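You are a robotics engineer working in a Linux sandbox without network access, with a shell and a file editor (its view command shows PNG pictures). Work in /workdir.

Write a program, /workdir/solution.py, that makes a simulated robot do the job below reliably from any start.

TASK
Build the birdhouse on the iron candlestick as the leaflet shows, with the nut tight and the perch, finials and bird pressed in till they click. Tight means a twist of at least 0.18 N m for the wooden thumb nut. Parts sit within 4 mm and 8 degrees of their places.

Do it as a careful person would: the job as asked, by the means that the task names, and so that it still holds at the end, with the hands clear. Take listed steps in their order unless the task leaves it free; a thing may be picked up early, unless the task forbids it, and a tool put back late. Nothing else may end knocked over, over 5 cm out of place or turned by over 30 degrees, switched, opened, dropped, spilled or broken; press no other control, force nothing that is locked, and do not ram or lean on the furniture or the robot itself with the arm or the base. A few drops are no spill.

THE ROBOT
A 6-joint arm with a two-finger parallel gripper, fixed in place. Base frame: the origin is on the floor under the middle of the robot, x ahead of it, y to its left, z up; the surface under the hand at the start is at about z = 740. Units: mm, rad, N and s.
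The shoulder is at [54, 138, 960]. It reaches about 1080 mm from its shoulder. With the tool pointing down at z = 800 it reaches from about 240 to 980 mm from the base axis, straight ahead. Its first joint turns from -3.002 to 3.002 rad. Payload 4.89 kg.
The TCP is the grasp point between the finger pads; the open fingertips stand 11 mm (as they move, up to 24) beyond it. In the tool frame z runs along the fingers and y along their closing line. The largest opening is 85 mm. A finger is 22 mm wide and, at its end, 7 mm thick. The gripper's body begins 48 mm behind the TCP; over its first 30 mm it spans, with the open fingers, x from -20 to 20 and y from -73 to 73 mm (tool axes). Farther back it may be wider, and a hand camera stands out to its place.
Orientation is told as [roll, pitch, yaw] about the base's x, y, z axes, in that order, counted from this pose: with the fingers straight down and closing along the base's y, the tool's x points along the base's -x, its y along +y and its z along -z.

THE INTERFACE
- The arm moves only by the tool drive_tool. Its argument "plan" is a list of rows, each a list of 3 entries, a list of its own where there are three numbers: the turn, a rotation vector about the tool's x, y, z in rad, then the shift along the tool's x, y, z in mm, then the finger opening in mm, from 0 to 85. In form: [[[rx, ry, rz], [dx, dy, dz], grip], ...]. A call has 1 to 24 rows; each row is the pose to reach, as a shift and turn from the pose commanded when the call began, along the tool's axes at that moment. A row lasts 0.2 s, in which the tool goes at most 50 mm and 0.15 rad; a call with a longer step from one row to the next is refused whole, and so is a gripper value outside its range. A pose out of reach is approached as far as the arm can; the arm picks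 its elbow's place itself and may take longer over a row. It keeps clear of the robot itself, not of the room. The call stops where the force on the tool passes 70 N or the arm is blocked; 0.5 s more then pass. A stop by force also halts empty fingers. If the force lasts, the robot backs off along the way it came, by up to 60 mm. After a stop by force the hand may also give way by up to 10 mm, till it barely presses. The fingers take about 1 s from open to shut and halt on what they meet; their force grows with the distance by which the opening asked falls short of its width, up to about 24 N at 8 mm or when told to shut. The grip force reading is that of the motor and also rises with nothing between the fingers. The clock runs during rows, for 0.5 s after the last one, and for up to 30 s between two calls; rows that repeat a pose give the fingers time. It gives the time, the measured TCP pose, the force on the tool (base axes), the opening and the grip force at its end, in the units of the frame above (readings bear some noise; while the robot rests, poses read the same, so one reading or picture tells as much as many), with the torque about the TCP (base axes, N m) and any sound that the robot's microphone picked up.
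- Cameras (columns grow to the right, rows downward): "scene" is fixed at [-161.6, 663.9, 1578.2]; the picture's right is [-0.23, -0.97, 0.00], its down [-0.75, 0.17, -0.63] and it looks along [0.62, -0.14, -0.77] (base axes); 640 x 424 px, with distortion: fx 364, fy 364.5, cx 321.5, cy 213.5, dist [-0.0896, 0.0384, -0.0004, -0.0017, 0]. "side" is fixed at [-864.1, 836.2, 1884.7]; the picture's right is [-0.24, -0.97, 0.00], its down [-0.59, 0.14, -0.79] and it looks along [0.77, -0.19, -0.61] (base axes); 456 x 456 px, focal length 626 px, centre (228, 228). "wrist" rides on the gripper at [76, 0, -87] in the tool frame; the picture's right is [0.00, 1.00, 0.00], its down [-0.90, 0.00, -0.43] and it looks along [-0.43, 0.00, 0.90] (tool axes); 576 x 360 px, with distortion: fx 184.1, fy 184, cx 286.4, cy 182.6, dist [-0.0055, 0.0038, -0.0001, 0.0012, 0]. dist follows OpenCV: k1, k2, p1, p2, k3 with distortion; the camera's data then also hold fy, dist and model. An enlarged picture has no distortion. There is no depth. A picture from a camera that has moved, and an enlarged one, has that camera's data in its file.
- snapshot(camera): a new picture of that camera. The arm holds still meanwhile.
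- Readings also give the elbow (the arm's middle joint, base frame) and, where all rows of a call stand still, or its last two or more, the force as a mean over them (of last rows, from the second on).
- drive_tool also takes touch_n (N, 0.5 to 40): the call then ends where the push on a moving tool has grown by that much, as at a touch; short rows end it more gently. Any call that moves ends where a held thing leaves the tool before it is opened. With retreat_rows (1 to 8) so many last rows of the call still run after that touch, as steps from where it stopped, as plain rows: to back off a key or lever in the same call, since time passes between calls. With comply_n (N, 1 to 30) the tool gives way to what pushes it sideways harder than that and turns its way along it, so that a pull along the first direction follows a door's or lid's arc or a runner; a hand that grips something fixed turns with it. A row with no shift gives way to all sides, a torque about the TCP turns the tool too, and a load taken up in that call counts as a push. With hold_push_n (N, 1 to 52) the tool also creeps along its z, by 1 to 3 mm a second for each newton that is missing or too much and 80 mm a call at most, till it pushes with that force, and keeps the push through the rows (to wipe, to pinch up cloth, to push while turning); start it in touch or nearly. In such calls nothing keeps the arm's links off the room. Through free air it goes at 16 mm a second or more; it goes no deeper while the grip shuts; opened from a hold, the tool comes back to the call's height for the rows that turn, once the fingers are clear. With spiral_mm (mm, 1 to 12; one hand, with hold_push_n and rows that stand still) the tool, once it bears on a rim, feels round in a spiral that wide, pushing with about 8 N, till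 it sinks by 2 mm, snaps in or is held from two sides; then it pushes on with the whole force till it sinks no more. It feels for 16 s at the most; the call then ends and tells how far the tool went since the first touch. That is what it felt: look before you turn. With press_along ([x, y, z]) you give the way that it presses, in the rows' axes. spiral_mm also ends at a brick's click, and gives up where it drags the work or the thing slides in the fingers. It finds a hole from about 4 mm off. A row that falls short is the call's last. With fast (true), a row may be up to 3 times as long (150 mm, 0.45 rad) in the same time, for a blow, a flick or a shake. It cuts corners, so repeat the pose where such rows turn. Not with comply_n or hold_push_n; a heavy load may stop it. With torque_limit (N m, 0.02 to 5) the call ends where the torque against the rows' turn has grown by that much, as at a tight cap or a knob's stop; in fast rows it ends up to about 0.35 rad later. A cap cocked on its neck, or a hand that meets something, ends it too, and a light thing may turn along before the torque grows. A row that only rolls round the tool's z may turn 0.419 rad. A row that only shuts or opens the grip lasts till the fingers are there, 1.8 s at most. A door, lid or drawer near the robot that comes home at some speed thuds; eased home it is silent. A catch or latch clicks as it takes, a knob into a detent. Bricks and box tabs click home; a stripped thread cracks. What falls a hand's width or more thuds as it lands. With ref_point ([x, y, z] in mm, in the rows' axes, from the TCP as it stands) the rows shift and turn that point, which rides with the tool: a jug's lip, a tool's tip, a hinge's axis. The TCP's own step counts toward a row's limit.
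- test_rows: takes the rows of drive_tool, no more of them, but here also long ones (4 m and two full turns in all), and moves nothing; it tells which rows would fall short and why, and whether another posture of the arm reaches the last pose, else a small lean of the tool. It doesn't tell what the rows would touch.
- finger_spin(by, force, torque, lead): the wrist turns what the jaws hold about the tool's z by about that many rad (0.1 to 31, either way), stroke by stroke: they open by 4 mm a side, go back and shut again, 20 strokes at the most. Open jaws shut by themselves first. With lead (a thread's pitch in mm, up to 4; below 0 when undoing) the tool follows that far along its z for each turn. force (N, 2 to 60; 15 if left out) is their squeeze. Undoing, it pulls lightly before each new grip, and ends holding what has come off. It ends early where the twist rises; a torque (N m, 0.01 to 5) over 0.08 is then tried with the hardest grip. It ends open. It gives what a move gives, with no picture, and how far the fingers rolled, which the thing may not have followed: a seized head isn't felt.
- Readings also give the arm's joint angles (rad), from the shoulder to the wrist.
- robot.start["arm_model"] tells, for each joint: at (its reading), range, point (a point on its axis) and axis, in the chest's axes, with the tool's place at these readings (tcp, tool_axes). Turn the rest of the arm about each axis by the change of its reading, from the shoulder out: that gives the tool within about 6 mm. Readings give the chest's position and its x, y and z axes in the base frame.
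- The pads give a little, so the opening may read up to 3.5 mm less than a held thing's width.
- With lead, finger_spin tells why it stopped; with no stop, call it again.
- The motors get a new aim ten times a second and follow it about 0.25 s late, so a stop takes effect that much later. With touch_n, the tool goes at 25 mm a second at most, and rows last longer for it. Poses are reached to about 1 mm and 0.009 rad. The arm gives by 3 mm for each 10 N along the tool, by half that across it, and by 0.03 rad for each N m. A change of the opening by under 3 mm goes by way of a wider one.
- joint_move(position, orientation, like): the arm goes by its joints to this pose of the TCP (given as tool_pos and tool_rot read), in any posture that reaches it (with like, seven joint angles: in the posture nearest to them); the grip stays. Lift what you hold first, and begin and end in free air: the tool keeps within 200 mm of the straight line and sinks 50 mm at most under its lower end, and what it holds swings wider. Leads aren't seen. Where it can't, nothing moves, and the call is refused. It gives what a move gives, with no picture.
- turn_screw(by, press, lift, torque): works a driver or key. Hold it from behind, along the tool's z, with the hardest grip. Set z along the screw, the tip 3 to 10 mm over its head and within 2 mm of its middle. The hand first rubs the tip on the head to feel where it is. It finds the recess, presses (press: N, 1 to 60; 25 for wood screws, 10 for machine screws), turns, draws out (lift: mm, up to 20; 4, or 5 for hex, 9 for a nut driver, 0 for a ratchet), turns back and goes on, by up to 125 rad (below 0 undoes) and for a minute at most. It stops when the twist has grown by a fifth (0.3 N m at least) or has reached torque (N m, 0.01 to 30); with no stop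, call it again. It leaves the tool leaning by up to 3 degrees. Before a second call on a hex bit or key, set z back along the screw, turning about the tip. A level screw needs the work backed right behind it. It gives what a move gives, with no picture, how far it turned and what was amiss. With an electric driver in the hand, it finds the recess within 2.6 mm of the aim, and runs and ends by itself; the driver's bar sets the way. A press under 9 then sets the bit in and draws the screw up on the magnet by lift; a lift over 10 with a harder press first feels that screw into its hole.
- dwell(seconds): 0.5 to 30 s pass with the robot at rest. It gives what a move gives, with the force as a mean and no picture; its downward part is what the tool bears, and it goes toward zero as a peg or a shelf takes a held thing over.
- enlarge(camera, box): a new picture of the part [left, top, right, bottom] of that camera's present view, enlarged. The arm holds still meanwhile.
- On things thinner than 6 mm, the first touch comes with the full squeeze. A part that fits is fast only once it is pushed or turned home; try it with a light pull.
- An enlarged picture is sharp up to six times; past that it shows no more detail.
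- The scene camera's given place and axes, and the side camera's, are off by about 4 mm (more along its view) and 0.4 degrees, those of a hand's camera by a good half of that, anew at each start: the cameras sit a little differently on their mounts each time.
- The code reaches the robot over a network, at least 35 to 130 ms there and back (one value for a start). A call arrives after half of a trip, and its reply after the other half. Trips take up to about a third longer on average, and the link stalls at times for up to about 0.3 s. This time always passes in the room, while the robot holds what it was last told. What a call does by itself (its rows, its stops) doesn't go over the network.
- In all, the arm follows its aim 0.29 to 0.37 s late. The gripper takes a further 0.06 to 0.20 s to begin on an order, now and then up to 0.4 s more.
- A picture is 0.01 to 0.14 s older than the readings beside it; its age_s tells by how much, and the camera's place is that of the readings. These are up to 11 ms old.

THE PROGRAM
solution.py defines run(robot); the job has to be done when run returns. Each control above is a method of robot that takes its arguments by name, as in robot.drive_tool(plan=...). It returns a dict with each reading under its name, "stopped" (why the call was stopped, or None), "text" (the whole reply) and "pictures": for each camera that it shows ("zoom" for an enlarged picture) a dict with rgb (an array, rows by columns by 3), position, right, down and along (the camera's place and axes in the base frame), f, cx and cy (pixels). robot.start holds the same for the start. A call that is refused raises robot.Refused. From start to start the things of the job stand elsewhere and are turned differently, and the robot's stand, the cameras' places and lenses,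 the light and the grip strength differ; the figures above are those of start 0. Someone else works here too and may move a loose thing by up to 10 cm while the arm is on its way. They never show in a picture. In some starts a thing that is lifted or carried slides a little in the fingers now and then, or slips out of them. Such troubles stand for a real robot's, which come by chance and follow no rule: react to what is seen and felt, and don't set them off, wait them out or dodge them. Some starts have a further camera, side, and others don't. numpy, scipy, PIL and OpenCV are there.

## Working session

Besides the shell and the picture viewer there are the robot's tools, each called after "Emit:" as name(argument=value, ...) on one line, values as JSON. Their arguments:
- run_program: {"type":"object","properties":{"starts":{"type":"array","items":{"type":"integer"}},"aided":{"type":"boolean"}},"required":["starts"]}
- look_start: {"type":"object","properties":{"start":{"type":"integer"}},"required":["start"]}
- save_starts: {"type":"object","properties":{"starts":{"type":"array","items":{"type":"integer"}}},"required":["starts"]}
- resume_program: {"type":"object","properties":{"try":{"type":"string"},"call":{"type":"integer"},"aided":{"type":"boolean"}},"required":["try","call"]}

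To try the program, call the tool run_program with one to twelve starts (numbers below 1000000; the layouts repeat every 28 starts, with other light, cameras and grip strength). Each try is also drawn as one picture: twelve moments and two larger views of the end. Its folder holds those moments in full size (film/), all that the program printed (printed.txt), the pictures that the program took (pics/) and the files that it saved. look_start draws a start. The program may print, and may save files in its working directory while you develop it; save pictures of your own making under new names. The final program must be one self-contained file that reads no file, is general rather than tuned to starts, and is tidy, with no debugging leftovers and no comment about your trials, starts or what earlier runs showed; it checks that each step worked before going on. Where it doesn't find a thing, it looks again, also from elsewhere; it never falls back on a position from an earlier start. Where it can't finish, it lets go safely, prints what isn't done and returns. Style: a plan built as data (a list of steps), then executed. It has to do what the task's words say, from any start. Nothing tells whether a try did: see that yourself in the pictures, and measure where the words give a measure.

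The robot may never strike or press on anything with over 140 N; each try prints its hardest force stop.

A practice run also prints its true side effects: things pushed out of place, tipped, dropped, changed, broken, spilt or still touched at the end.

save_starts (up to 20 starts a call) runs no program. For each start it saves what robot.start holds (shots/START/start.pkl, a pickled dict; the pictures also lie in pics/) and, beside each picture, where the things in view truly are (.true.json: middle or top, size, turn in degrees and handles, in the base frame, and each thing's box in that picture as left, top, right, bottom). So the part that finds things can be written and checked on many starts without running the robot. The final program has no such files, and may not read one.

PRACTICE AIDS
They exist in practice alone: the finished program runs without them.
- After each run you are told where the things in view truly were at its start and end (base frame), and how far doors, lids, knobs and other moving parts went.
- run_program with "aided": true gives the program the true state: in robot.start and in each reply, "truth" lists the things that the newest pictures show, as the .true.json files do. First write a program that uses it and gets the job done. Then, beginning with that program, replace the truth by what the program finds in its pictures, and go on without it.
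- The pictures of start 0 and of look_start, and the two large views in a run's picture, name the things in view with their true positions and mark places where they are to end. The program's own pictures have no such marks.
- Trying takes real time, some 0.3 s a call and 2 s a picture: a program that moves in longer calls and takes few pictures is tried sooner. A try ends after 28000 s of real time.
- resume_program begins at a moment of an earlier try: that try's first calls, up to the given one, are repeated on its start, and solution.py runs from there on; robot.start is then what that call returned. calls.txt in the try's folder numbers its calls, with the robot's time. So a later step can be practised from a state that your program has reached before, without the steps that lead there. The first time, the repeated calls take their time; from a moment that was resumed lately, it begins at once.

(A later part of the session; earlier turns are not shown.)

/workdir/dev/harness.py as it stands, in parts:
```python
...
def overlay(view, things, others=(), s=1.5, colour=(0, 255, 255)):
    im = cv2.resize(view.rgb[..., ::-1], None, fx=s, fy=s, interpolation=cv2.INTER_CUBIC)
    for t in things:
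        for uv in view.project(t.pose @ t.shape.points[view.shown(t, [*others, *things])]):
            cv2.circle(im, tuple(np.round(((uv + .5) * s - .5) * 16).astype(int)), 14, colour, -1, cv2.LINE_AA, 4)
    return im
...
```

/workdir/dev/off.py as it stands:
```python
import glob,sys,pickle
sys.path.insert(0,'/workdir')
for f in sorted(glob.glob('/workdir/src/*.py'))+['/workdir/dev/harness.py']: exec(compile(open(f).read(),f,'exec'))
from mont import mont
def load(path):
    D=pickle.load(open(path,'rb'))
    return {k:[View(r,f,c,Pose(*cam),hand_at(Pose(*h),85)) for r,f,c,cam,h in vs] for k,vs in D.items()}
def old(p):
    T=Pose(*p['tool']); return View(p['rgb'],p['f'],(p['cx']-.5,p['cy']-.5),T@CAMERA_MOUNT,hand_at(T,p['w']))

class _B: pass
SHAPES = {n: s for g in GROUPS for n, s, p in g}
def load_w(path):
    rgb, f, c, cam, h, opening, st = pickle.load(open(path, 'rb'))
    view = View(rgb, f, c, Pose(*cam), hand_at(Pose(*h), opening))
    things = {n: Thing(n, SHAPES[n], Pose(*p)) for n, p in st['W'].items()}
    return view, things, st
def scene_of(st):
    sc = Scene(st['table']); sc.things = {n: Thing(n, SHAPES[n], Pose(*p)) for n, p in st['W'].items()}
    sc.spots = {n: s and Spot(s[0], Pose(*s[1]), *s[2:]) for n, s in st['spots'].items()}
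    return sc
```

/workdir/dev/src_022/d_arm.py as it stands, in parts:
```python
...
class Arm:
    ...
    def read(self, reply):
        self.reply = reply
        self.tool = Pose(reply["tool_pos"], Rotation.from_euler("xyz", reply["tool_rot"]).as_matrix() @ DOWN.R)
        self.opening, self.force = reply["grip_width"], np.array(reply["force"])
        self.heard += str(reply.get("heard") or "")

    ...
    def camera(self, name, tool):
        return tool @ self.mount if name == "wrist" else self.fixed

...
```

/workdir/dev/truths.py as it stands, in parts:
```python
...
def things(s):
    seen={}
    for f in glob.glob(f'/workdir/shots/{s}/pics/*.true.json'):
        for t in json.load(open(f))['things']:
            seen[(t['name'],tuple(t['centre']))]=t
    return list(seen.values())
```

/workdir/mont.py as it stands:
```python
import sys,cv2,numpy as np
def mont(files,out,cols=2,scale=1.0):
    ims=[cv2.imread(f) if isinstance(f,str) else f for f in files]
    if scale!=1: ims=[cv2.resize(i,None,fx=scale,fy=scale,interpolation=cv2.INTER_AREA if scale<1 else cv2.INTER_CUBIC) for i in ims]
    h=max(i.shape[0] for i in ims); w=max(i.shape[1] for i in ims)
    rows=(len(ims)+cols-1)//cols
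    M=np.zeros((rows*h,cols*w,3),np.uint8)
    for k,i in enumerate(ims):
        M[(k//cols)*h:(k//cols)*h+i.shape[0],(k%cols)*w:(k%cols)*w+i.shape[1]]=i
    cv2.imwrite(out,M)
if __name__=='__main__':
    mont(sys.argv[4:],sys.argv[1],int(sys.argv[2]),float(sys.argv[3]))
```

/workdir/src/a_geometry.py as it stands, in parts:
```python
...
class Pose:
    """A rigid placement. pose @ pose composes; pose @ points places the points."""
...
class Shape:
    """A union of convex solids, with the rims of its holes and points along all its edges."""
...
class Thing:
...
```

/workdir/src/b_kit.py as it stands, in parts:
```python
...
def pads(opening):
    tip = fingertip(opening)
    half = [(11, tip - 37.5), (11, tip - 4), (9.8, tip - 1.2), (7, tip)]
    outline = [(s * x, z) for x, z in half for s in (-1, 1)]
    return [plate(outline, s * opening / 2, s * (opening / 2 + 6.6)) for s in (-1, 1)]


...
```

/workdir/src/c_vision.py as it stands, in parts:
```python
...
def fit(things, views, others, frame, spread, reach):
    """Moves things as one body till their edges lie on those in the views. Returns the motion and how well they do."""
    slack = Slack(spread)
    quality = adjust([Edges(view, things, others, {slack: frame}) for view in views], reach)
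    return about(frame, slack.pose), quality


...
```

```bash
cd /workdir && R=runs/023_start4; python3 mont.py pics/m.png 2 0.8 $R/v003* $R/v004* $R/v016* $R/v017*
```

```text
(no output)
```

View /workdir/pics/m.png

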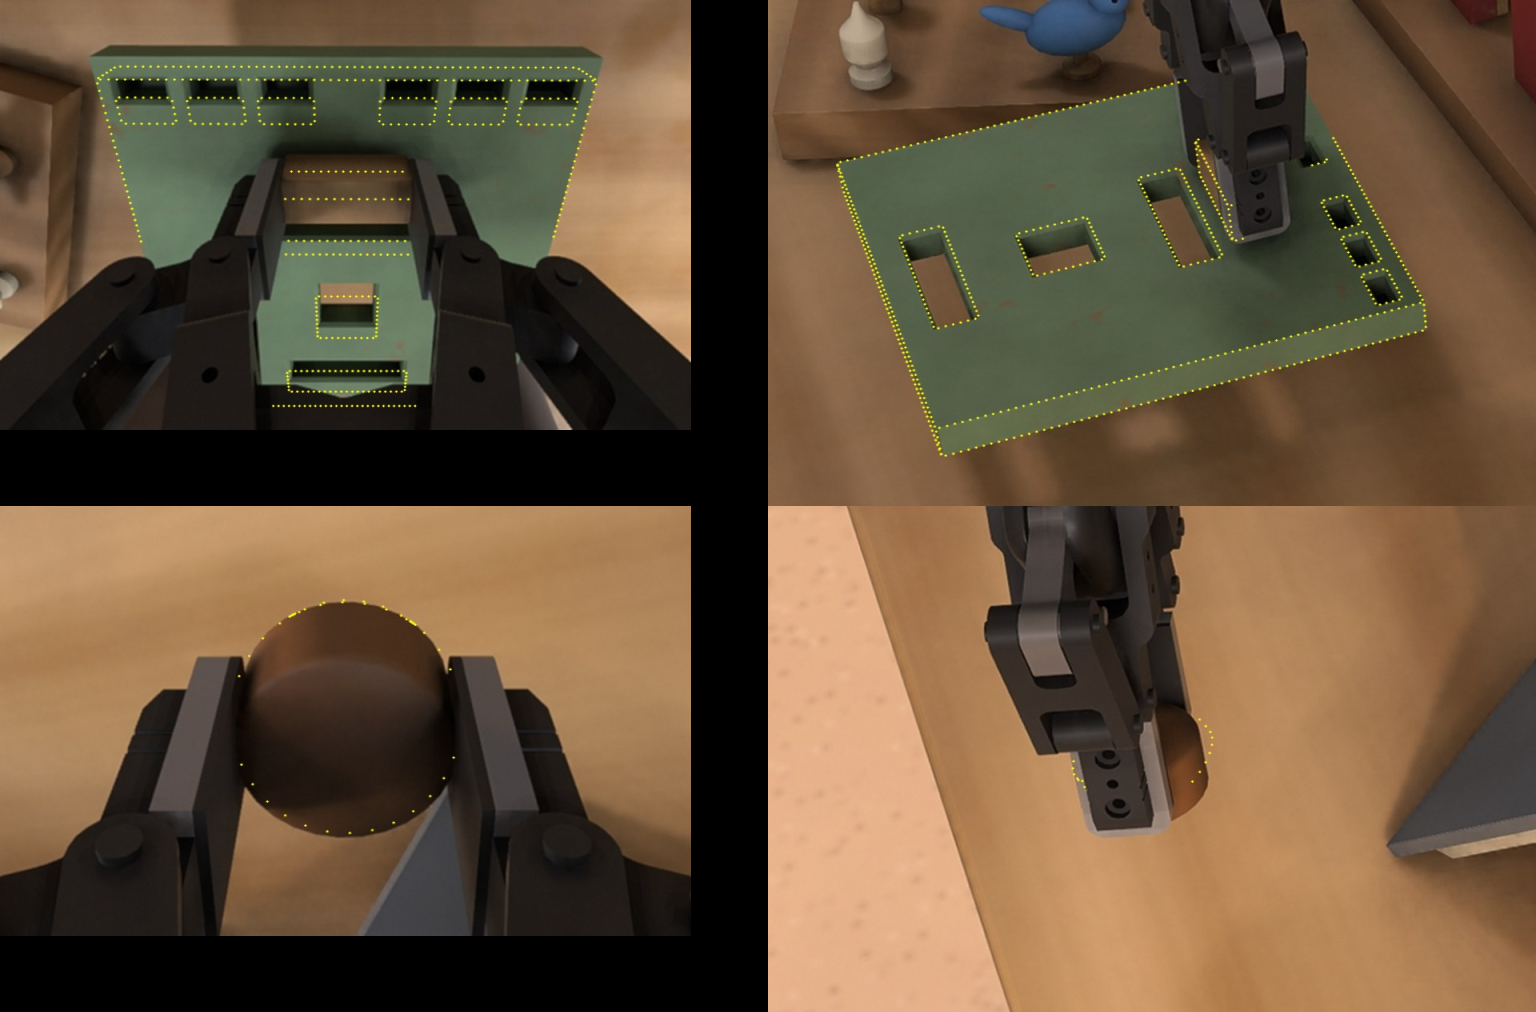

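```bash
cd /workdir && cat dev/q11.py; ls runs/023_start4/s*.pkl | head -5; cat > dev/q21.py <<'E'
exec(open('dev/off.py').read())
ims=[]
for run in sys.argv[1:]:
    fs=sorted(glob.glob(f'runs/{run}/s0*.pkl'))
    far,_,_=load_w(fs[0]); _,_,st=load_w(fs[1]); st0=pickle.load(open(glob.glob(f'runs/{run}/step00*')[0],'rb'))
    far.camera=Pose(*st['fixed']); T=list(scene_of(st0).things.values())
    ims.append(overlay(far,T,s=1.4))
    out=[]
    for f in fs[1:8]:
        v,_,s=load_w(f); op=pickle.load(open(f,'rb'))[5]
        fing=Thing('fingers',Shape(pads(op)),v.hand.pose)
        m,q=fit([fing],[v],[],Pose(fing.pose.p,v.camera.R),(5,5,.01,.01,.01,.01),6)
        out.append('%.1f,%.1f(%.2f)'%(*(v.camera.R.T@(m@fing.pose.p-fing.pose.p))[:2],q))
    print(run,*out)
cv2.imwrite('pics/m.jpg',np.vstack([np.hstack(ims[i:i+2]) for i in range(0,4,2)]))
E
python3 dev/q21.py 023_start{4,2,6,7,0,3,5,8}
```

```text
exec(open('dev/off.py').read())
import json,time
def caldata(run):
    fs=sorted(glob.glob(f'runs/{run}/w*.pkl'))
    V=[load_w(f) for f in fs[:5]]
    T=V[1][1]; views=[v for v,_,_ in V]
    zs=sorted(glob.glob(f'runs/{run}/pics/*_zoom.json'))
    i=[k for k,z in enumerate(zs) if abs(json.load(open(z))['f']-views[4].focal)<.01][0]
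    j=json.load(open(zs[i+1])); rgb=cv2.imread(zs[i+1][:-4]+'png')[...,::-1].copy()
    fv=View(rgb,j['f'],(j['cx']-.5,j['cy']-.5),views[4].camera,views[4].hand)
    op=pickle.load(open(fs[4],'rb'))[5]
    fingers=Thing('fingers',Shape(pads(op)),views[4].hand.pose)
    ss=sorted(glob.glob(f'runs/{run}/s0*.pkl'))
    far=load_w(ss[0])[0] if ss else View(np.zeros((9,9,3),np.uint8),1,(0,0),Pose(),views[0].hand)
    return T,views,fv,fingers,far
if __name__=='__main__':
  for run in sys.argv[1:]:
    S=seeds(int(run.split('start')[1])); T,views,fv,fingers,far=caldata(run); far0=far.camera
    groups=[[T[n] for n,_,_ in g] for g in GROUPS if g[0][0]!='leaflet']
    for g,G in zip(groups,[g for g in GROUPS if g[0][0]!='leaflet']):
        level=at(*g[0].pose.p[:2],740,g[0].pose.yaw())
        for t,(_,_,p) in zip(g,G): t.pose=level@p
    m=Pose(); t0=time.time()
    for reach in 14,4,2:
        m=m@calibrate(groups,views,fv,fingers,far,reach)
        print(run,reach,m,'far',far0.inverse()@far.camera,'table %.1f'%T['roof'].pose.p[2],'%.0fs'%(time.time()-t0))
        if reach<5: print('     ',' '.join(f"{n[:6]} {(T[n].middle()-S[n].middle())[:2].round(1)}" for n in ('floor','candlestick','nut','roof','gable rack','wall rack','picket rack','tray') if n in S))
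    pickle.dump(((m.p,m.R),(far.camera.p,far.camera.R)),open(f'runs/{run}/recal.pkl','wb'))
runs/023_start4/s0010.pkl
runs/023_start4/s0042.pkl
runs/023_start4/s0061.pkl
runs/023_start4/s0066.pkl
runs/023_start4/s0071.pkl
023_start4 -1.4,0.3(0.42) -0.4,0.8(0.61) -0.1,-1.4(0.65) 0.2,0.6(0.52) -4.6,-0.5(0.69) -0.5,-2.0(0.58) -0.3,-2.4(0.57)
023_start2 -0.3,0.5(0.66) -0.5,-2.2(0.59) -0.3,-0.2(0.85) -0.4,0.2(0.68) -0.2,-0.3(0.58) 0.9,-1.8(0.55) 0.6,-2.4(0.73)
023_start6 0.2,0.3(0.99) 0.1,-0.2(0.52) -0.4,0.2(0.52) 0.7,0.6(0.64) 0.1,0.2(0.82) -0.6,0.1(0.55) -1.1,-1.1(0.69)
023_start7 0.0,1.8(0.90) -0.2,0.1(0.92) -0.5,0.3(0.61) -0.1,0.1(0.89) 0.1,0.4(0.58) 0.1,0.3(0.64) -0.3,-0.4(0.57)
023_start0 0.1,-0.3(0.70) -0.3,-0.2(0.80) -0.3,0.6(0.62) -0.3,-0.3(0.87)
023_start3 -0.7,0.1(0.79) -0.4,-0.1(0.76) -0.6,-0.2(0.75) -0.5,-0.2(0.74) -0.4,-0.3(0.76) -0.6,-0.3(0.81) -0.3,-0.4(0.85)
023_start5 -0.0,0.1(0.66) -0.4,0.0(0.55) -0.1,0.0(0.77) 0.0,0.5(0.51) 0.0,0.1(0.77) 0.1,0.1(0.63) 0.2,0.1(0.61)
023_start8 -0.4,-1.0(0.65) 0.2,-0.9(0.88) -0.5,0.3(0.77) -0.6,-0.5(0.62) -0.0,-0.7(0.89) -0.3,-0.4(0.73) 0.3,-1.1(0.48)
```

View /workdir/pics/m.jpg

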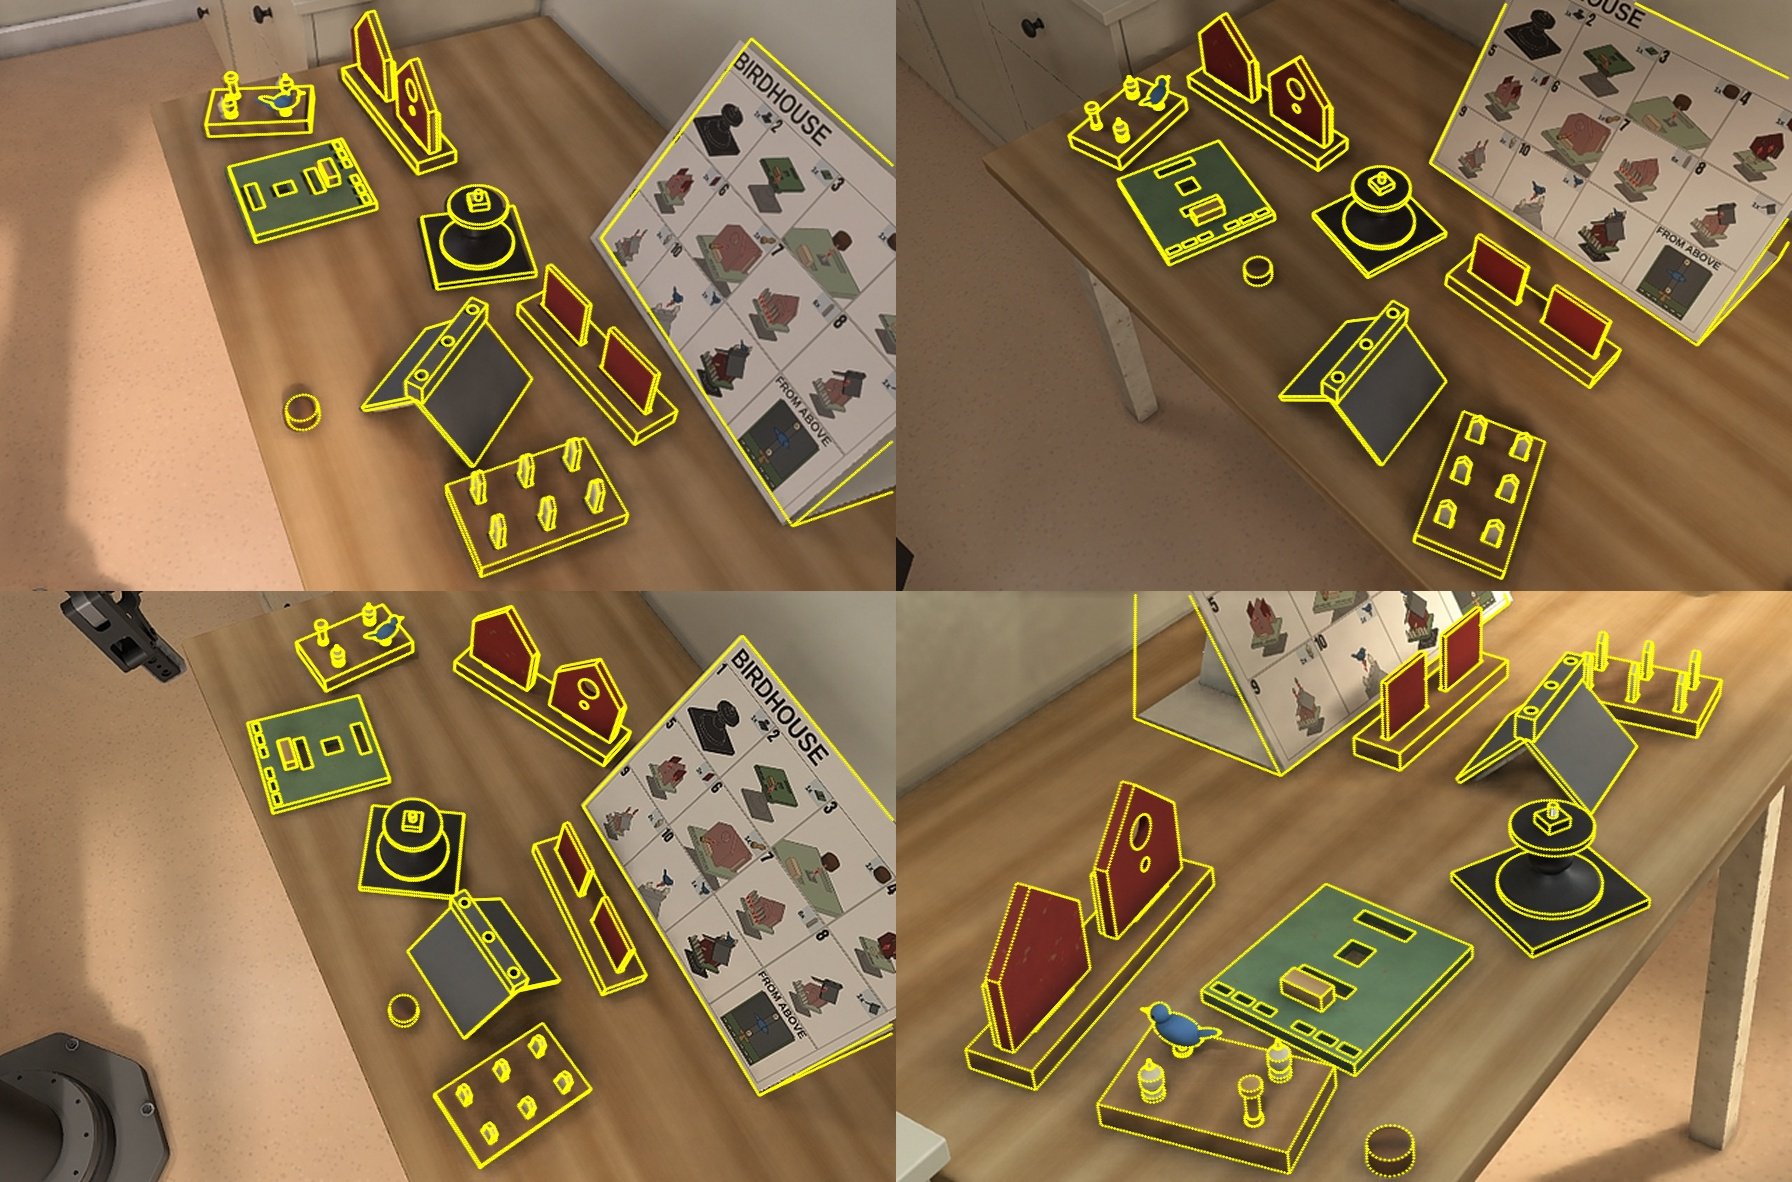

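```bash
cd /workdir && awk '/^STEP 7/,/^STEP 8/' runs/023_start2/log.txt | cut -c1-150 | head -120
```

```text
STEP 7 call 291
PICK picket 1 -> floor cost 3.6 off 35 lean -0 w6 play 0 real 1057
    #292 t586.5 drive 4  p[530.1, 458.3, 976.9] F[-1.0, 0.1, 0.0] w22.8   
    #293 t592.0 drive 24  p[772.7, 195.3, 923.0] F[-1.0, -0.6, 0.3] w22.8   
    #294 t593.5 drive 4  p[731.3, 142.6, 976.7] F[-0.8, 0.6, 0.4] w22.8   
    #295 t595.4 drive 6  p[731.4, 143.8, 851.0] F[-0.3, 0.7, -0.5] w22.8   
  v63 locate picket rack ok 0.68 0.68 | 0.0 0.2 -0.0 / -0.1 -0.1 0.0
    #298 t598.3 drive 4  p[706.4, 154.4, 812.5] F[-0.4, 0.0, 0.6] w22.8   
    #299 t599.8 drive 4 {'touch_n': 6} p[697.9, 157.4, 797.9] F[-0.3, 0.4, -0.5] w22.8   
  v64 pick picket 1 ok 0.92 | -0.1 0.0 0.0 / 0.1 0.0 0.1
    #302 t601.9 drive 1  p[696.9, 158.4, 797.8] F[0.6, 0.8, 0.8] w22.8   
    #303 t603.4 drive 1  p[697.3, 158.7, 797.8] F[-0.1, -0.1, -1.2] w6.2   
    #304 t605.1 drive 5  p[697.1, 158.9, 821.4] F[-0.3, 0.3, 0.2] w6.2   
    #305 t606.3 drive 2  p[697.3, 158.8, 860.6] F[0.5, -0.8, -0.1] w6.2   
    #306 t609.5 drive 12  p[697.1, 158.9, 861.4] F[-0.2, -0.2, 0.0] w6.2   
  v66 examine picket 1 ok 0.84 | 0.6 0.4 0.4 / 0.4 -0.4 0.3
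  snug 0.76 of 0.97
    #310 t612.6 drive 5  p[697.1, 158.4, 981.9] F[-0.1, 0.1, -1.2] w6.2   
    #311 t617.3 drive 20  p[568.7, 488.8, 982.0] F[0.1, -0.2, -0.1] w6.2   
  v67 locate candlestick ok 0.55 0.55 | -0.1 -0.2 -0.3 / -0.1 -0.0 0.2
    #314 t620.0 drive 1  p[568.6, 488.4, 982.2] F[0.2, -0.1, 0.2] w6.2   
    #315 t621.6 drive 4  p[569.8, 489.5, 892.1] F[-0.6, 0.5, -0.5] w6.2   
  snug 0.76 of 0.76
  v68 refine candlestick ok 0.62 | -0.3 0.4 0.1 / 0.0 -0.0 0.1
  lined up for floor
    #320 t625.3 drive 2  p[569.9, 489.8, 880.4] F[-0.2, 0.3, -0.1] w6.2   
    #321 t627.9 drive 10 {'touch_n': 6} p[571.3, 489.9, 868.7] F[0.8, -0.3, 0.4] w6.2 stopped in row 10: the force on the tool changed by as much   
  left 0.3 0.4 1.9 / 0.0 0.0 -0.2
    #322 t629.6 drive 1  p[570.0, 490.0, 868.8] F[0.5, -0.1, -0.4] w12.9   
    #323 t631.3 drive 5  p[588.0, 460.6, 917.3] F[0.1, 0.3, 0.2] w12.9   
  v69 check picket 1 ok 0.96 | -0.4 -0.2 -0.1 / 0.2 0.3 -0.5
  check True 0.4 0.6
STEP 8 call 325
```

```bash
cd /workdir && awk '/^STEP 8/,/^STEP 9/' runs/023_start2/log.txt | cut -c1-140 | sed -n 12,64p
```

```text
    #337 t651.2 drive 16  p[725.2, 206.3, 869.8] F[-0.5, 0.5, -0.1] w6.1   
    #338 t654.9 drive 15  p[714.5, 206.3, 893.6] F[0.0, 0.3, -0.2] w6.1   
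    #339 t656.0 drive 2  p[714.7, 205.6, 862.7] F[-0.1, -0.7, -0.2] w6.1   
  v73 examine picket 2 ok 0.83 | -0.6 0.1 0.5 / 0.1 0.7 0.0
  snug 0.84 of 0.76
    #343 t659.1 drive 5  p[713.4, 205.3, 983.9] F[0.2, -0.9, 0.6] w6.1   
    #344 t662.8 drive 15  p[536.1, 537.0, 984.4] F[-0.1, 1.1, -0.3] w6.1   
  v74 locate candlestick ok 0.55 0.55 | -0.3 -0.9 -0.3 / -0.1 -0.0 -0.2
    #347 t665.6 drive 1  p[536.5, 537.8, 984.6] F[0.0, 0.0, -0.6] w6.1   
    #348 t667.1 drive 4  p[536.9, 538.0, 894.1] F[-0.3, 0.6, 0.2] w6.1   
  snug 0.80 of 0.84
  v75 refine candlestick ok 0.56 | 0.1 0.3 0.3 / -0.0 0.0 0.0
  lined up for floor
    #353 t670.9 drive 2  p[536.9, 537.8, 882.5] F[-0.3, -0.1, 0.2] w6.1   
    #354 t673.4 drive 10 {'touch_n': 6} p[537.8, 538.1, 871.2] F[0.4, 0.8, 0.7] w6.1 stopped in row 10: the force on the tool changed by as 
    #355 t674.8 drive 4 {'touch_n': 6} p[537.9, 538.1, 871.2] F[0.0, 0.2, 0.3] w6.1 stopped in row 4: the force on the tool changed by as mu
    #356 t676.1 drive 3  p[536.9, 537.1, 883.8] F[0.2, 0.0, 0.7] w6.1   
    #357 t677.0 drive 1  p[535.9, 537.0, 882.8] F[0.6, -0.6, -0.1] w6.1   
    #358 t679.5 drive 10 {'touch_n': 6} p[537.6, 537.8, 871.1] F[3.6, 0.1, 0.9] w6.1 stopped in row 9: the force on the tool changed by as m
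    #359 t680.9 drive 4 {'touch_n': 6} p[537.4, 537.7, 871.1] F[4.5, 1.0, 1.0] w6.1 stopped in row 4: the force on the tool changed by as mu
    #360 t682.2 drive 3  p[536.2, 537.1, 883.9] F[-0.1, 0.2, -0.1] w6.1   
    #361 t683.1 drive 1  p[537.1, 537.9, 882.7] F[0.4, 0.6, 0.1] w6.1   
    #362 t685.7 drive 10 {'touch_n': 6} p[538.0, 537.9, 871.2] F[0.9, 0.0, 1.0] w6.1 stopped in row 10: the force on the tool changed by as 
    #363 t687.0 drive 4 {'touch_n': 6} p[538.1, 537.9, 871.2] F[1.0, -0.5, 0.4] w6.1 stopped in row 4: the force on the tool changed by as m
    #364 t688.3 drive 3  p[537.1, 536.9, 883.5] F[-0.4, -0.6, 0.2] w6.1   
    #365 t689.2 drive 1  p[536.1, 539.0, 882.2] F[0.4, 0.6, 0.3] w6.1   
    #366 t691.0 drive 10 {'touch_n': 6} p[536.7, 538.1, 877.8] F[0.9, -1.1, 0.5] w6.1 stopped in row 6: the force on the tool changed by as 
    #367 t692.2 drive 7 {'touch_n': 6} p[536.7, 538.6, 877.8] F[1.4, -0.8, -0.2] w6.1 stopped in row 3: the force on the tool changed by as 
    #368 t693.1 drive 1  p[535.6, 539.3, 883.8] F[-1.3, 0.7, -0.6] w6.1   
    #369 t694.0 drive 1  p[537.1, 537.4, 883.2] F[0.1, -0.7, -0.2] w6.1   
    #370 t696.5 drive 10 {'touch_n': 6} p[538.1, 537.9, 871.1] F[-0.2, -0.3, 1.1] w6.1 stopped in row 10: the force on the tool changed by a
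    #371 t697.9 drive 4 {'touch_n': 6} p[538.0, 538.0, 871.1] F[0.2, 0.9, 0.9] w6.1 stopped in row 4: the force on the tool changed by as mu
    #372 t699.2 drive 3  p[537.4, 537.3, 884.3] F[0.4, 0.0, -0.1] w6.1   
    #373 t700.1 drive 1  p[536.9, 536.0, 893.7] F[-0.3, -0.6, 0.0] w6.1   
  !! set Trouble the picket 2 does not go in
    #374 t702.1 drive 3  p[536.9, 536.8, 963.3] F[-0.3, -0.5, 0.2] w6.1   
    #375 t707.6 drive 24  p[536.9, 535.3, 956.4] F[0.7, -0.2, 0.1] w6.1   
    #376 t709.5 drive 6  p[537.4, 537.3, 964.1] F[0.7, 0.0, -0.2] w6.1   
    #377 t710.6 drive 2  p[536.5, 536.2, 933.6] F[-0.2, 0.1, 0.5] w6.1   
  v77 examine picket 2 ok 0.77 | 0.1 -0.2 0.4 / -0.2 -0.1 -0.3
  snug 0.48 of 0.84
    #381 t713.2 drive 2  p[537.1, 536.1, 982.8] F[-0.1, 0.1, 0.2] w6.1   
    #382 t718.7 drive 24  p[538.4, 536.1, 972.5] F[0.0, -0.6, 0.5] w6.1   
    #383 t720.6 drive 6  p[535.9, 537.7, 984.1] F[-0.4, 0.9, 0.5] w6.1   
  v78 locate candlestick ok 0.54 0.54 | 0.2 -0.3 -0.2 / -0.0 -0.1 -0.1
    #386 t723.5 drive 1  p[536.1, 537.7, 983.8] F[0.0, 1.2, 0.6] w6.1   
    #387 t725.0 drive 4  p[536.0, 537.6, 893.2] F[-0.6, -0.7, 0.4] w6.1   
  snug 0.77 of 0.48
  v79 refine candlestick ok 0.55 | -0.2 0.1 0.3 / 0.0 0.0 0.0
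  lined up for floor
    #392 t728.8 drive 2  p[536.3, 537.4, 882.8] F[-0.1, 0.5, 0.1] w6.1   
    #393 t731.1 drive 10 {'touch_n': 6} p[537.7, 538.4, 871.1] F[0.6, 0.3, 0.9] w6.1 stopped in row 9: the force on the tool changed by as m
    #394 t732.5 drive 4 {'touch_n': 6} p[537.4, 538.4, 871.1] F[0.6, 0.3, 1.2] w6.1 stopped in row 4: the force on the tool changed by as mu
```

```bash
cd /workdir && grep -n "picket" dev/src_019/e_plan.py dev/src_019/b_kit.py | head; grep -A16 "def set" dev/src_019/f_build.py; for r in 019_start1 023_start5 023_start6 023_start2; do echo $r; grep -E "^STEP|  left|  check" runs/$r/log.txt | awk '/^STEP/{printf "\n%s: ",$2} /left/{printf "left %s %s %s ",$2,$3,$4} /check/{printf "chk %s %s %s | ",$2,$3,$4}' | cut -c1-150; done; grep -h "check picket" runs/023_start{5,6}/log.txt
```

```text
dev/src_019/e_plan.py:31:    *[Step("a picket", PICKET, Spot("floor", at(x, PICKET_Y, -11), 11, 3)) for x in PICKET_XS],
dev/src_019/b_kit.py:62:    [("picket rack", PICKET_RACK, at()),
dev/src_019/b_kit.py:63:     *[(f"picket {i + 1}", PICKET, at(x, y, 6.5)) for i, (x, y) in enumerate(PICKET_ROWS)]],
    def set(self, spot, goal, out):
        self.insert(spot, goal, out)

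    def screw(self, spot, goal, out):
        """Sets the nut on the stud and spins it tight."""
        tool = (goal @ self.grasp.tool).moved(out * spot.depth)
        self.go([tool.moved(out * 4)], 8)
        self.go([tool.moved(-out * 4)], 2, touch_n=4)
        nut, self.held = self.held, None
        for _ in range(5):
            self.arm.spin(by=31, force=15, torque=0.25, lead=1.25)
            if self.arm.reply["stopped"]:
                break
        nut.pose = self.arm.tool @ self.grasp.tool.inverse()
        if "torque" not in (self.arm.reply["stopped"] or "") or (nut.pose.p - goal.p) @ out > 3:
            self.lost = nut
            self.withdraw(self.arm.opening)
019_start1

0: left -0.2 0.1 1.0 chk True 0.6 0.1 | 
1: chk True 0.8 0.0 | 
2: left 0.1 0.5 0.1 chk True 0.5 0.8 | 
3: left 0.0 0.2 -1.2 chk True 1.1 0.3 | 
4: left 0.4 -0.3 -0.5 chk True 0.6 0.9 | 
5: left -0.3 0.1 -1.3 chk True 0.6 0.4 | 
6: left 0.1 0.0 -1.5 left 0.2 -0.3 -3.0 chk True 0.6 0.5 | 
7: left 0.3 1.3 0.5 chk True 1.1 0.5 | 
8: left 1.3 0.7 0.7 chk True 0.4 0.7 | 
9: left 0.0 0.4 -0.3 chk True 0.4 0.7 | 
10: left 1.8 0.7 0.4 chk True 1.0 1.3 | 
11: left 1.2 0.2 0.2 chk True 0.8 0.4 | 
12: left 0.9 0.3 0.5 chk True 0.8 0.4 | 
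13: left -0.1 -0.3 -1.0 chk True 1.2 0.4 | 
14: left 0.3 -0.0 0.4 left 0.3 -0.0 0.4 chk True 0.5 0.3 | 
15: left 0.3 0.2 0.6 left 0.3 0.2 0.6 chk True 0.4 0.1 | 
16: left -1.6 0.1 0.9 left -1.6 0.1 0.9 chk True 1.7 0.7 | 
023_start5

0: left -0.3 -0.3 0.6 chk True 0.5 0.3 | 
1: chk True 1.3 0.0 | 
2: left 0.0 -0.7 0.5 chk True 0.6 0.3 | 
3: left -0.3 -0.0 -0.1 chk True 0.3 0.1 | 
4: left 0.4 0.4 0.2 chk True 0.8 0.4 | 
5: left 0.8 -1.0 -0.2 chk True 0.6 0.7 | 
6: left -0.5 0.1 2.6 left -0.2 0.7 0.5 chk True 0.7 0.9 | 
7: left 0.5 0.1 0.8 chk True 0.6 0.2 | left 0.4 0.7 1.8 chk True 0.7 0.7 | 
8: left 1.4 0.8 1.4 chk True 0.7 0.6 | 
9: left -0.3 0.9 0.9 chk True 0.6 0.4 | 
10: left 0.3 -0.5 1.3 chk True 0.2 0.4 | 
11: left -0.1 0.5 1.5 chk True 0.4 0.9 | 
12: left 0.2 0.4 1.9 chk True 0.6 0.8 | 
13: left -0.4 0.2 -0.2 chk True 1.5 0.5 | 
14: left 0.1 0.9 2.1 left 0.0 0.7 1.2 chk True 0.7 0.8 | 
15: left 0.5 1.0 3.4 left 0.4 0.6 1.3 chk True 0.6 1.6 | 
16: left -1.1 -2.1 3.1 left -1.4 -2.0 1.6 chk True 2.2 0.9 | 
023_start6

0: left -0.3 -1.1 -1.1 chk True 0.5 0.2 | 
1: chk True 0.7 0.0 | 
2: left -0.1 0.5 0.5 chk True 0.8 0.2 | 
3: left 0.6 1.0 0.2 chk True 0.6 0.3 | 
4: left 0.9 0.8 0.1 chk True 0.2 0.6 | 
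5: left 0.1 -0.6 -0.5 chk True 0.4 0.5 | 
6: left -0.6 -0.9 1.5 left -0.2 -0.3 -0.1 chk True 0.6 0.6 | 
7: left 0.3 -0.1 0.4 chk True 0.3 0.4 | left 0.7 -0.9 0.5 chk True 0.7 0.5 | left -1.7 -0.1 0.4 chk True 0.8 0.2 | left 0.8 -0.9 0.4 chk True 0.7 0.4 
8: left 0.9 0.3 1.8 chk True 1.0 0.6 | 
9: left -0.2 0.2 1.8 chk True 0.2 0.6 | 
10: left 0.2 0.1 1.6 chk True 0.2 0.7 | 
11: left 0.4 0.1 1.9 chk True 0.6 0.7 | 
12: left 0.0 0.0 1.1 chk True 0.4 0.7 | 
13: left -1.0 -0.6 1.0 chk False 1.2 0.0 | 
14: left 0.1 -1.7 2.8 left 1.0 -0.7 -0.1 chk False 1.3 18.6 | 
15: left 1.0 0.2 2.8 left 0.0 -0.2 -0.1 chk False 0.5 18.6 | 
16: left -0.7 -0.4 3.1 left 0.2 -0.2 0.5 chk True 0.7 0.2 | 
023_start2

0: left 0.4 -0.4 0.4 chk True 0.8 0.3 | 
1: chk True 0.4 0.0 | 
2: left -0.5 -0.2 0.2 chk True 1.1 0.1 | 
3: left -0.5 1.4 -0.4 chk True 0.4 0.2 | 
4: left -0.2 -0.5 1.5 chk True 0.3 1.3 | 
5: left 0.3 -0.6 1.9 chk False 0.0 0.0 | 
6: left -0.7 0.5 3.0 left -0.6 -0.4 -0.5 chk True 0.8 0.3 | 
7: left 0.3 0.4 1.9 chk True 0.4 0.6 | 
8: left -0.1 0.2 1.2 chk True 0.2 0.3 | left -0.1 -0.2 1.7 chk True 0.5 0.1 | 
9: left 0.1 0.3 1.4 chk True 0.2 0.3 | left 0.4 -0.4 1.7 chk True 0.8 0.5 | left 0.6 1.1 0.8 chk True 1.0 0.6 | left 0.6 -0.7 1.0 chk True 1.2 0.7 | l
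  v74 check picket 1 ok 0.92 | 0.4 -0.5 -0.0 / -0.1 -0.1 -0.2
  v82 check picket 1 ok 0.98 | -0.6 -0.3 -0.0 / 0.3 0.3 -0.5
  v90 check picket 4 ok 0.94 | 0.6 0.5 0.1 / 0.3 0.1 0.5
  v101 check picket 2 ok 1.00 | -0.5 -0.3 0.0 / 0.2 0.1 -0.3
  v108 check picket 5 ok 0.99 | -0.1 0.3 -0.0 / 0.1 0.3 -0.3
  v115 check picket 3 ok 0.98 | -0.1 -0.2 0.0 / 0.5 -0.1 -0.8
  v122 check picket 6 ok 0.99 | -0.1 -0.4 0.0 / 0.4 0.5 -0.5
  v68 check picket 6 ok 0.96 | 0.1 0.1 0.1 / -0.2 0.2 -0.1
  v85 check picket 6 ok 0.96 | 0.2 -0.6 0.1 / -0.0 0.5 -0.1
  v102 check picket 6 ok 0.96 | -0.8 -0.0 0.1 / 0.0 -0.1 -0.2
  v119 check picket 6 ok 0.97 | 0.3 -0.4 0.1 / 0.0 0.4 0.0
  v136 check picket 6 ok 0.94 | 0.9 -0.2 0.0 / -0.1 0.9 -0.0
  v149 check picket 6 FAIL 0.39 | 0.0 0.0 0.0 / 0.0 0.0 0.0
  v168 check picket 3 ok 0.94 | 0.6 0.4 -0.0 / -0.4 0.3 0.3
  v176 check picket 5 ok 0.95 | 0.2 -0.1 -0.1 / 0.3 -0.2 0.6
  v184 check picket 2 ok 0.95 | -0.2 0.3 -0.0 / 0.4 0.5 -0.3
  v191 check picket 4 ok 0.99 | 0.6 -0.2 0.0 / 0.2 -0.3 0.6
  v199 check picket 1 ok 0.99 | 0.0 0.3 0.1 / 0.6 0.1 0.2
```

```bash
cd /workdir && awk '/^STEP 3/,/^RECOVER/' runs/023_start8/log.txt | grep -v "^    #.*drive [0-9]*  p" | cut -c1-150 | head -90
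```

```text
STEP 3 call 194
PICK front gable -> floor cost 1.6 off 15 lean -0 w12 play 0 real 818
  v31 locate gable rack ok 0.81 0.81 | -0.3 -0.3 0.0 / -0.0 0.0 0.1
    #201 t466.2 drive 4 {'touch_n': 6} p[460.7, 835.9, 878.7] F[0.1, 0.3, 0.1] w28.0   
  v32 pick front gable ok 0.90 | 0.5 -0.0 0.0 / 0.1 0.0 -0.2
  v34 examine front gable ok 0.91 | -0.8 0.6 0.7 / 0.4 0.1 0.2
  snug 0.99 of 0.92
  v35 locate candlestick ok 0.73 0.72 | -0.3 0.2 0.2 / 0.0 0.1 -0.1
  snug 0.93 of 0.99
  v36 refine candlestick ok 0.71 | -0.1 -0.1 0.0 / 0.0 0.1 0.1
  lined up for floor
    #225 t494.0 drive 10 {'touch_n': 6} p[588.3, 654.2, 945.8] F[1.2, -1.1, 1.1] w11.9 stopped in row 10: the force on the tool changed by as much   
  left -0.1 1.1 0.2 / 0.3 0.0 0.0
  v37 check front gable ok 0.92 | 0.1 -0.1 -0.4 / -0.0 -0.1 -0.0
  check True 0.5 0.1
STEP 4 call 229
PICK wall 2 -> floor cost 1.5 off 0 lean 0 w6 play 3 real 877
  v38 locate wall rack ok 0.70 0.70 | 0.0 -0.4 0.1 / 0.0 0.0 -0.2
    #235 t507.9 drive 4 {'touch_n': 6} p[840.3, 479.9, 827.2] F[0.3, 0.0, -0.1] w22.0   
  v39 pick wall 2 ok 0.61 | 0.5 0.2 -0.0 / 0.2 0.5 0.2
  v41 examine wall 2 ok 0.82 | 0.3 0.4 1.8 / 0.1 -0.4 0.8
  snug 0.74 of 0.99
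  v42 locate candlestick ok 0.76 0.76 | 0.4 0.2 -0.0 / -0.0 -0.0 -0.1
  snug 0.75 of 0.74
  v43 refine candlestick ok 0.78 | 0.1 -0.2 0.1 / -0.0 -0.0 -0.0
  lined up for floor
    #258 t537.8 drive 19 {'touch_n': 6} p[647.8, 652.7, 922.3] F[3.0, 2.1, -0.6] w6.0 stopped in row 17: the force on the tool changed by as much   
    #259 t539.5 drive 11 {'touch_n': 6} p[646.4, 652.1, 916.3] F[1.8, 2.5, 0.0] w6.0 stopped in row 6: the force on the tool changed by as much a  
    #260 t541.9 drive 8 {'touch_n': 6} p[645.3, 651.8, 901.9] F[1.6, 1.1, 2.7] w6.0   
  !! set Trouble the wall 2 does not go in
  v45 examine wall 2 FAIL 0.21 0.32 0.23 0.23 0.23 | 0.0 0.0 0.0 / 0.0 0.0 0.0
  v47 examine wall 2 FAIL 0.12 0.31 0.27 0.26 0.24 | 0.0 0.0 0.0 / 0.0 0.0 0.0
  v49 examine wall 2 FAIL 0.18 0.28 0.28 0.26 0.25 | 0.0 0.0 0.0 / 0.0 0.0 0.0
  !! examine Trouble the wall 2 cannot be made out in the fingers
  v51 examine wall 2 FAIL 0.14 0.29 0.22 0.20 0.19 | 0.0 0.0 0.0 / 0.0 0.0 0.0
  v53 examine wall 2 FAIL 0.10 0.25 0.22 0.22 0.19 | 0.0 0.0 0.0 / 0.0 0.0 0.0
  v55 examine wall 2 FAIL 0.11 0.25 0.22 0.22 0.21 | 0.0 0.0 0.0 / 0.0 0.0 0.0
  !! examine Trouble the wall 2 cannot be made out in the fingers
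    #295 t582.6 drive 17 {'touch_n': 4} p[360.9, 648.2, 819.6] F[0.2, 0.1, -0.1] w6.0 stopped in row 15: the force on the tool changed by as much   
RECOVER wall 2 362.7 681.9 748.8 / 20.5 -18.0 74.3
```

View /workdir/runs/023_start8/film.png

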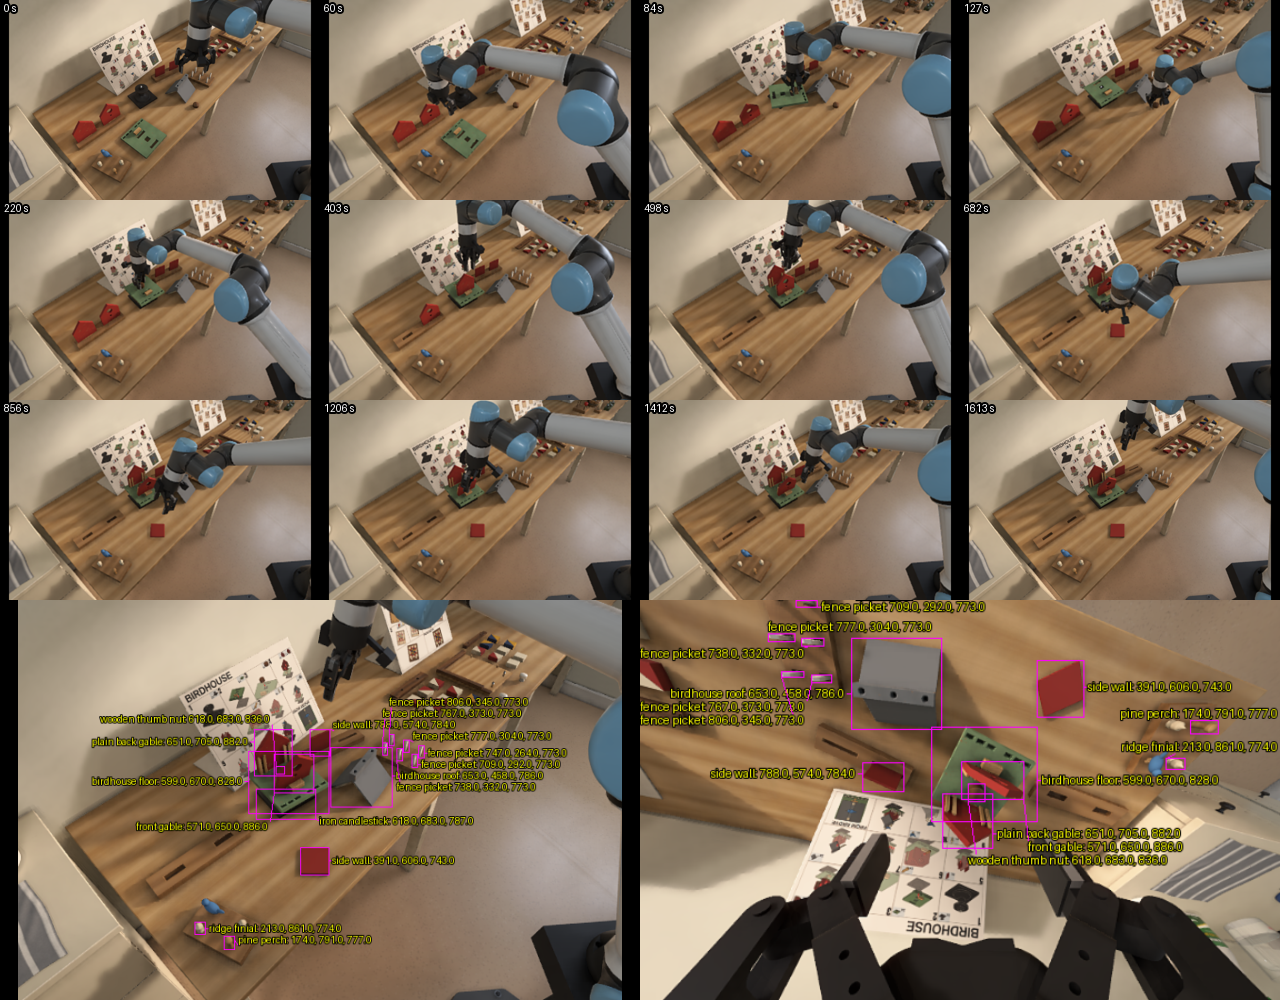

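```bash
cd /workdir && R=runs/023_start8; awk '/^STEP 1 /,/^STEP 3/' $R/log.txt | grep -v "^    #.*drive [0-9]*  p" | cut -c1-120 | head -60;  grep -E "#(24[0-9]|25[0-9]|26[0-3]) " $R/log.txt | cut -c1-120; python3 mont.py pics/m.png 3 0.6 $R/v04[0-5]*
```

```text
STEP 1 call 67
PICK nut -> floor cost 2.0 off 0 lean 0 w34 play 0 real 295
  v7 locate nut ok 0.84 0.84 | -0.2 -0.5 -0.0 / -0.0 -0.0 1.4
    #73 t126.1 drive 4 {'touch_n': 6} p[539.3, 387.2, 766.7] F[1.0, -0.4, -0.1] w50.8   
  v8 pick nut ok 0.88 | 0.1 -0.1 -0.1 / -0.7 0.2 -0.0
  v10 examine nut ok 0.88 | 0.1 0.3 -0.4 / 0.3 0.2 0.0
  snug 0.86 of 0.80
  v11 locate candlestick ok 0.68 0.68 | 0.5 0.5 -0.0 / 0.0 -0.0 -0.0
  snug 0.86 of 0.86
  v12 refine candlestick ok 0.69 | -0.2 -0.1 -0.2 / 0.0 -0.0 -0.0
  lined up for floor
    #95 t150.8 drive 5 {'touch_n': 4} p[618.0, 682.1, 861.4] F[0.4, 0.7, 0.4] w33.9 stopped in row 5: the force on the t
    #96 t220.1 finge 0 {'by': 31, 'force': 15, 'torque': 0.25, 'lead': 1.25} p[618.5, 682.7, 858.3] F[0.0, -0.4, -0.3] w
    #97 t287.6 finge 0 {'by': 31, 'force': 15, 'torque': 0.25, 'lead': 1.25} p[618.5, 682.1, 856.3] F[-1.2, -0.8, -0.2] 
    #98 t323.6 finge 0 {'by': 31, 'force': 15, 'torque': 0.25, 'lead': 1.25} p[618.9, 683.2, 855.9] F[0.5, 0.5, -0.1] w5
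  v13 check nut ok 0.81 | 0.3 -0.2 -0.3 / -0.0 -0.0 -0.0
  check True 0.4 0.0
STEP 2 call 102
PICK back gable -> floor cost 3.5 off 45 lean -0 w12 play 0 real 648
  v14 locate gable rack ok 0.63 0.63 | 0.5 -0.2 0.0 / -0.0 -0.0 0.0
    #109 t340.7 drive 4 {'touch_n': 6} p[370.0, 941.4, 876.1] F[0.7, 0.3, -0.1] w27.8   
  v15 pick back gable ok 0.92 | 0.1 -0.2 -0.0 / -0.1 0.1 -0.1
  v17 examine back gable ok 0.82 | -0.7 0.9 0.2 / 0.8 -0.1 0.1
  snug 0.88 of 0.86
  v18 locate candlestick ok 0.75 0.75 | 0.5 -0.9 -0.2 / -0.0 -0.0 -1.1
  snug 0.51 of 0.88
  v20 examine back gable ok 0.77 | -0.1 0.0 -4.1 / 0.0 0.2 -0.1
  snug 0.88 of 0.88
  v21 locate candlestick ok 0.77 0.77 | 0.1 0.2 -0.1 / 0.0 -0.0 -0.0
  snug 0.86 of 0.88
  v22 refine candlestick ok 0.75 | 0.0 0.1 0.0 / -0.0 -0.0 -0.0
  lined up for floor
    #144 t383.8 drive 10 {'touch_n': 6} p[591.1, 649.4, 957.1] F[0.9, 2.9, -0.2] w11.9 stopped in row 6: the force on th
    #145 t385.1 drive 8 {'touch_n': 6} p[591.5, 649.4, 957.0] F[-0.3, 1.2, -0.7] w11.9 stopped in row 3: the force on th
    #148 t389.0 drive 10 {'touch_n': 6} p[591.8, 651.7, 956.8] F[-0.1, 0.6, -0.7] w11.9 stopped in row 7: the force on t
    #149 t391.3 drive 8 {'touch_n': 6} p[592.0, 652.1, 948.6] F[-0.2, -0.4, -0.4] w11.9 stopped in row 8: the force on t
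  left -0.0 1.2 1.2 / -0.4 -0.2 0.0
  v23 check back gable ok 0.92 | 0.1 0.2 -0.4 / 0.1 0.0 -0.0
  check True 0.4 0.1
PICK back gable -> floor cost 2.8 off 30 lean -0 w12 play 0 real 739
  v24 locate candlestick ok 0.76 0.76 | -0.3 0.0 0.3 / -0.1 -0.0 0.0
    #161 t414.3 drive 4 {'touch_n': 6} p[580.2, 663.7, 943.1] F[-0.1, -0.1, 0.3] w27.7   
  v25 pick back gable ok 0.80 | -0.2 0.1 -0.1 / -0.0 -0.1 0.0
  v27 examine back gable ok 0.88 | 0.3 1.4 0.7 / 0.9 -0.1 0.0
  snug 0.92 of 0.88
  v28 locate candlestick ok 0.66 0.66 | 0.1 -0.3 -0.1 / 0.0 0.0 0.0
  snug 0.96 of 0.92
  v29 refine candlestick ok 0.77 | 0.2 0.1 -0.1 / 0.0 -0.0 -0.0
  lined up for floor
    #186 t445.9 drive 10 {'touch_n': 6} p[651.2, 696.8, 952.3] F[-0.9, -0.2, -1.8] w12.1 stopped in row 6: the force on 
    #187 t447.3 drive 7 {'touch_n': 6} p[651.3, 696.6, 952.4] F[-0.5, 1.0, -1.1] w12.1 stopped in row 4: the force on th
    #190 t452.2 drive 10 {'touch_n': 6} p[650.6, 696.3, 945.2] F[-0.8, 0.8, 0.9] w12.1 stopped in row 10: the force on t
  left 0.1 0.9 1.5 / -0.2 -0.1 0.0
  v30 check back gable ok 0.83 | -0.0 0.1 -0.0 / 0.2 0.1 0.0
  check True 0.1 0.2
STEP 3 call 194
    #240 t513.4 drive 6  p[841.8, 478.9, 852.3] F[-0.2, 0.3, 0.4] w6.0   
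    #241 t515.4 drive 4  p[827.6, 470.2, 951.8] F[0.8, 0.7, -0.3] w6.0   
    #242 t517.1 drive 5  p[707.2, 395.4, 951.4] F[0.4, 0.1, -0.3] w6.0   
    #243 t518.5 drive 3  p[709.4, 394.9, 891.5] F[-0.5, 0.6, 0.0] w6.0   
    #247 t521.8 drive 6  p[692.9, 385.4, 1030.0] F[0.1, 0.2, 0.4] w6.0   
    #248 t526.6 drive 20  p[632.8, 639.5, 1031.9] F[-0.5, -0.4, 0.0] w6.0   
    #251 t529.0 drive 1  p[633.0, 639.5, 1032.0] F[-0.5, -0.3, 0.0] w6.0   
    #252 t530.1 drive 2  p[638.8, 647.5, 989.1] F[2.9, -1.0, 8.0] w6.0   
    #257 t533.8 drive 2  p[644.5, 648.0, 974.6] F[4.4, -2.6, 10.1] w6.0   
    #258 t537.8 drive 19 {'touch_n': 6} p[647.8, 652.7, 922.3] F[3.0, 2.1, -0.6] w6.0 stopped in row 17: the force on th
    #259 t539.5 drive 11 {'touch_n': 6} p[646.4, 652.1, 916.3] F[1.8, 2.5, 0.0] w6.0 stopped in row 6: the force on the 
    #260 t541.9 drive 8 {'touch_n': 6} p[645.3, 651.8, 901.9] F[1.6, 1.1, 2.7] w6.0   
    #261 t545.2 drive 13  p[646.0, 652.2, 976.2] F[-0.3, 0.3, -1.4] w6.0   
    #262 t546.2 drive 1  p[647.0, 652.3, 986.8] F[0.2, -0.2, 0.9] w6.0   
    #263 t547.4 drive 2  p[637.2, 640.6, 1025.8] F[-0.6, -0.1, -1.7] w6.0   
```

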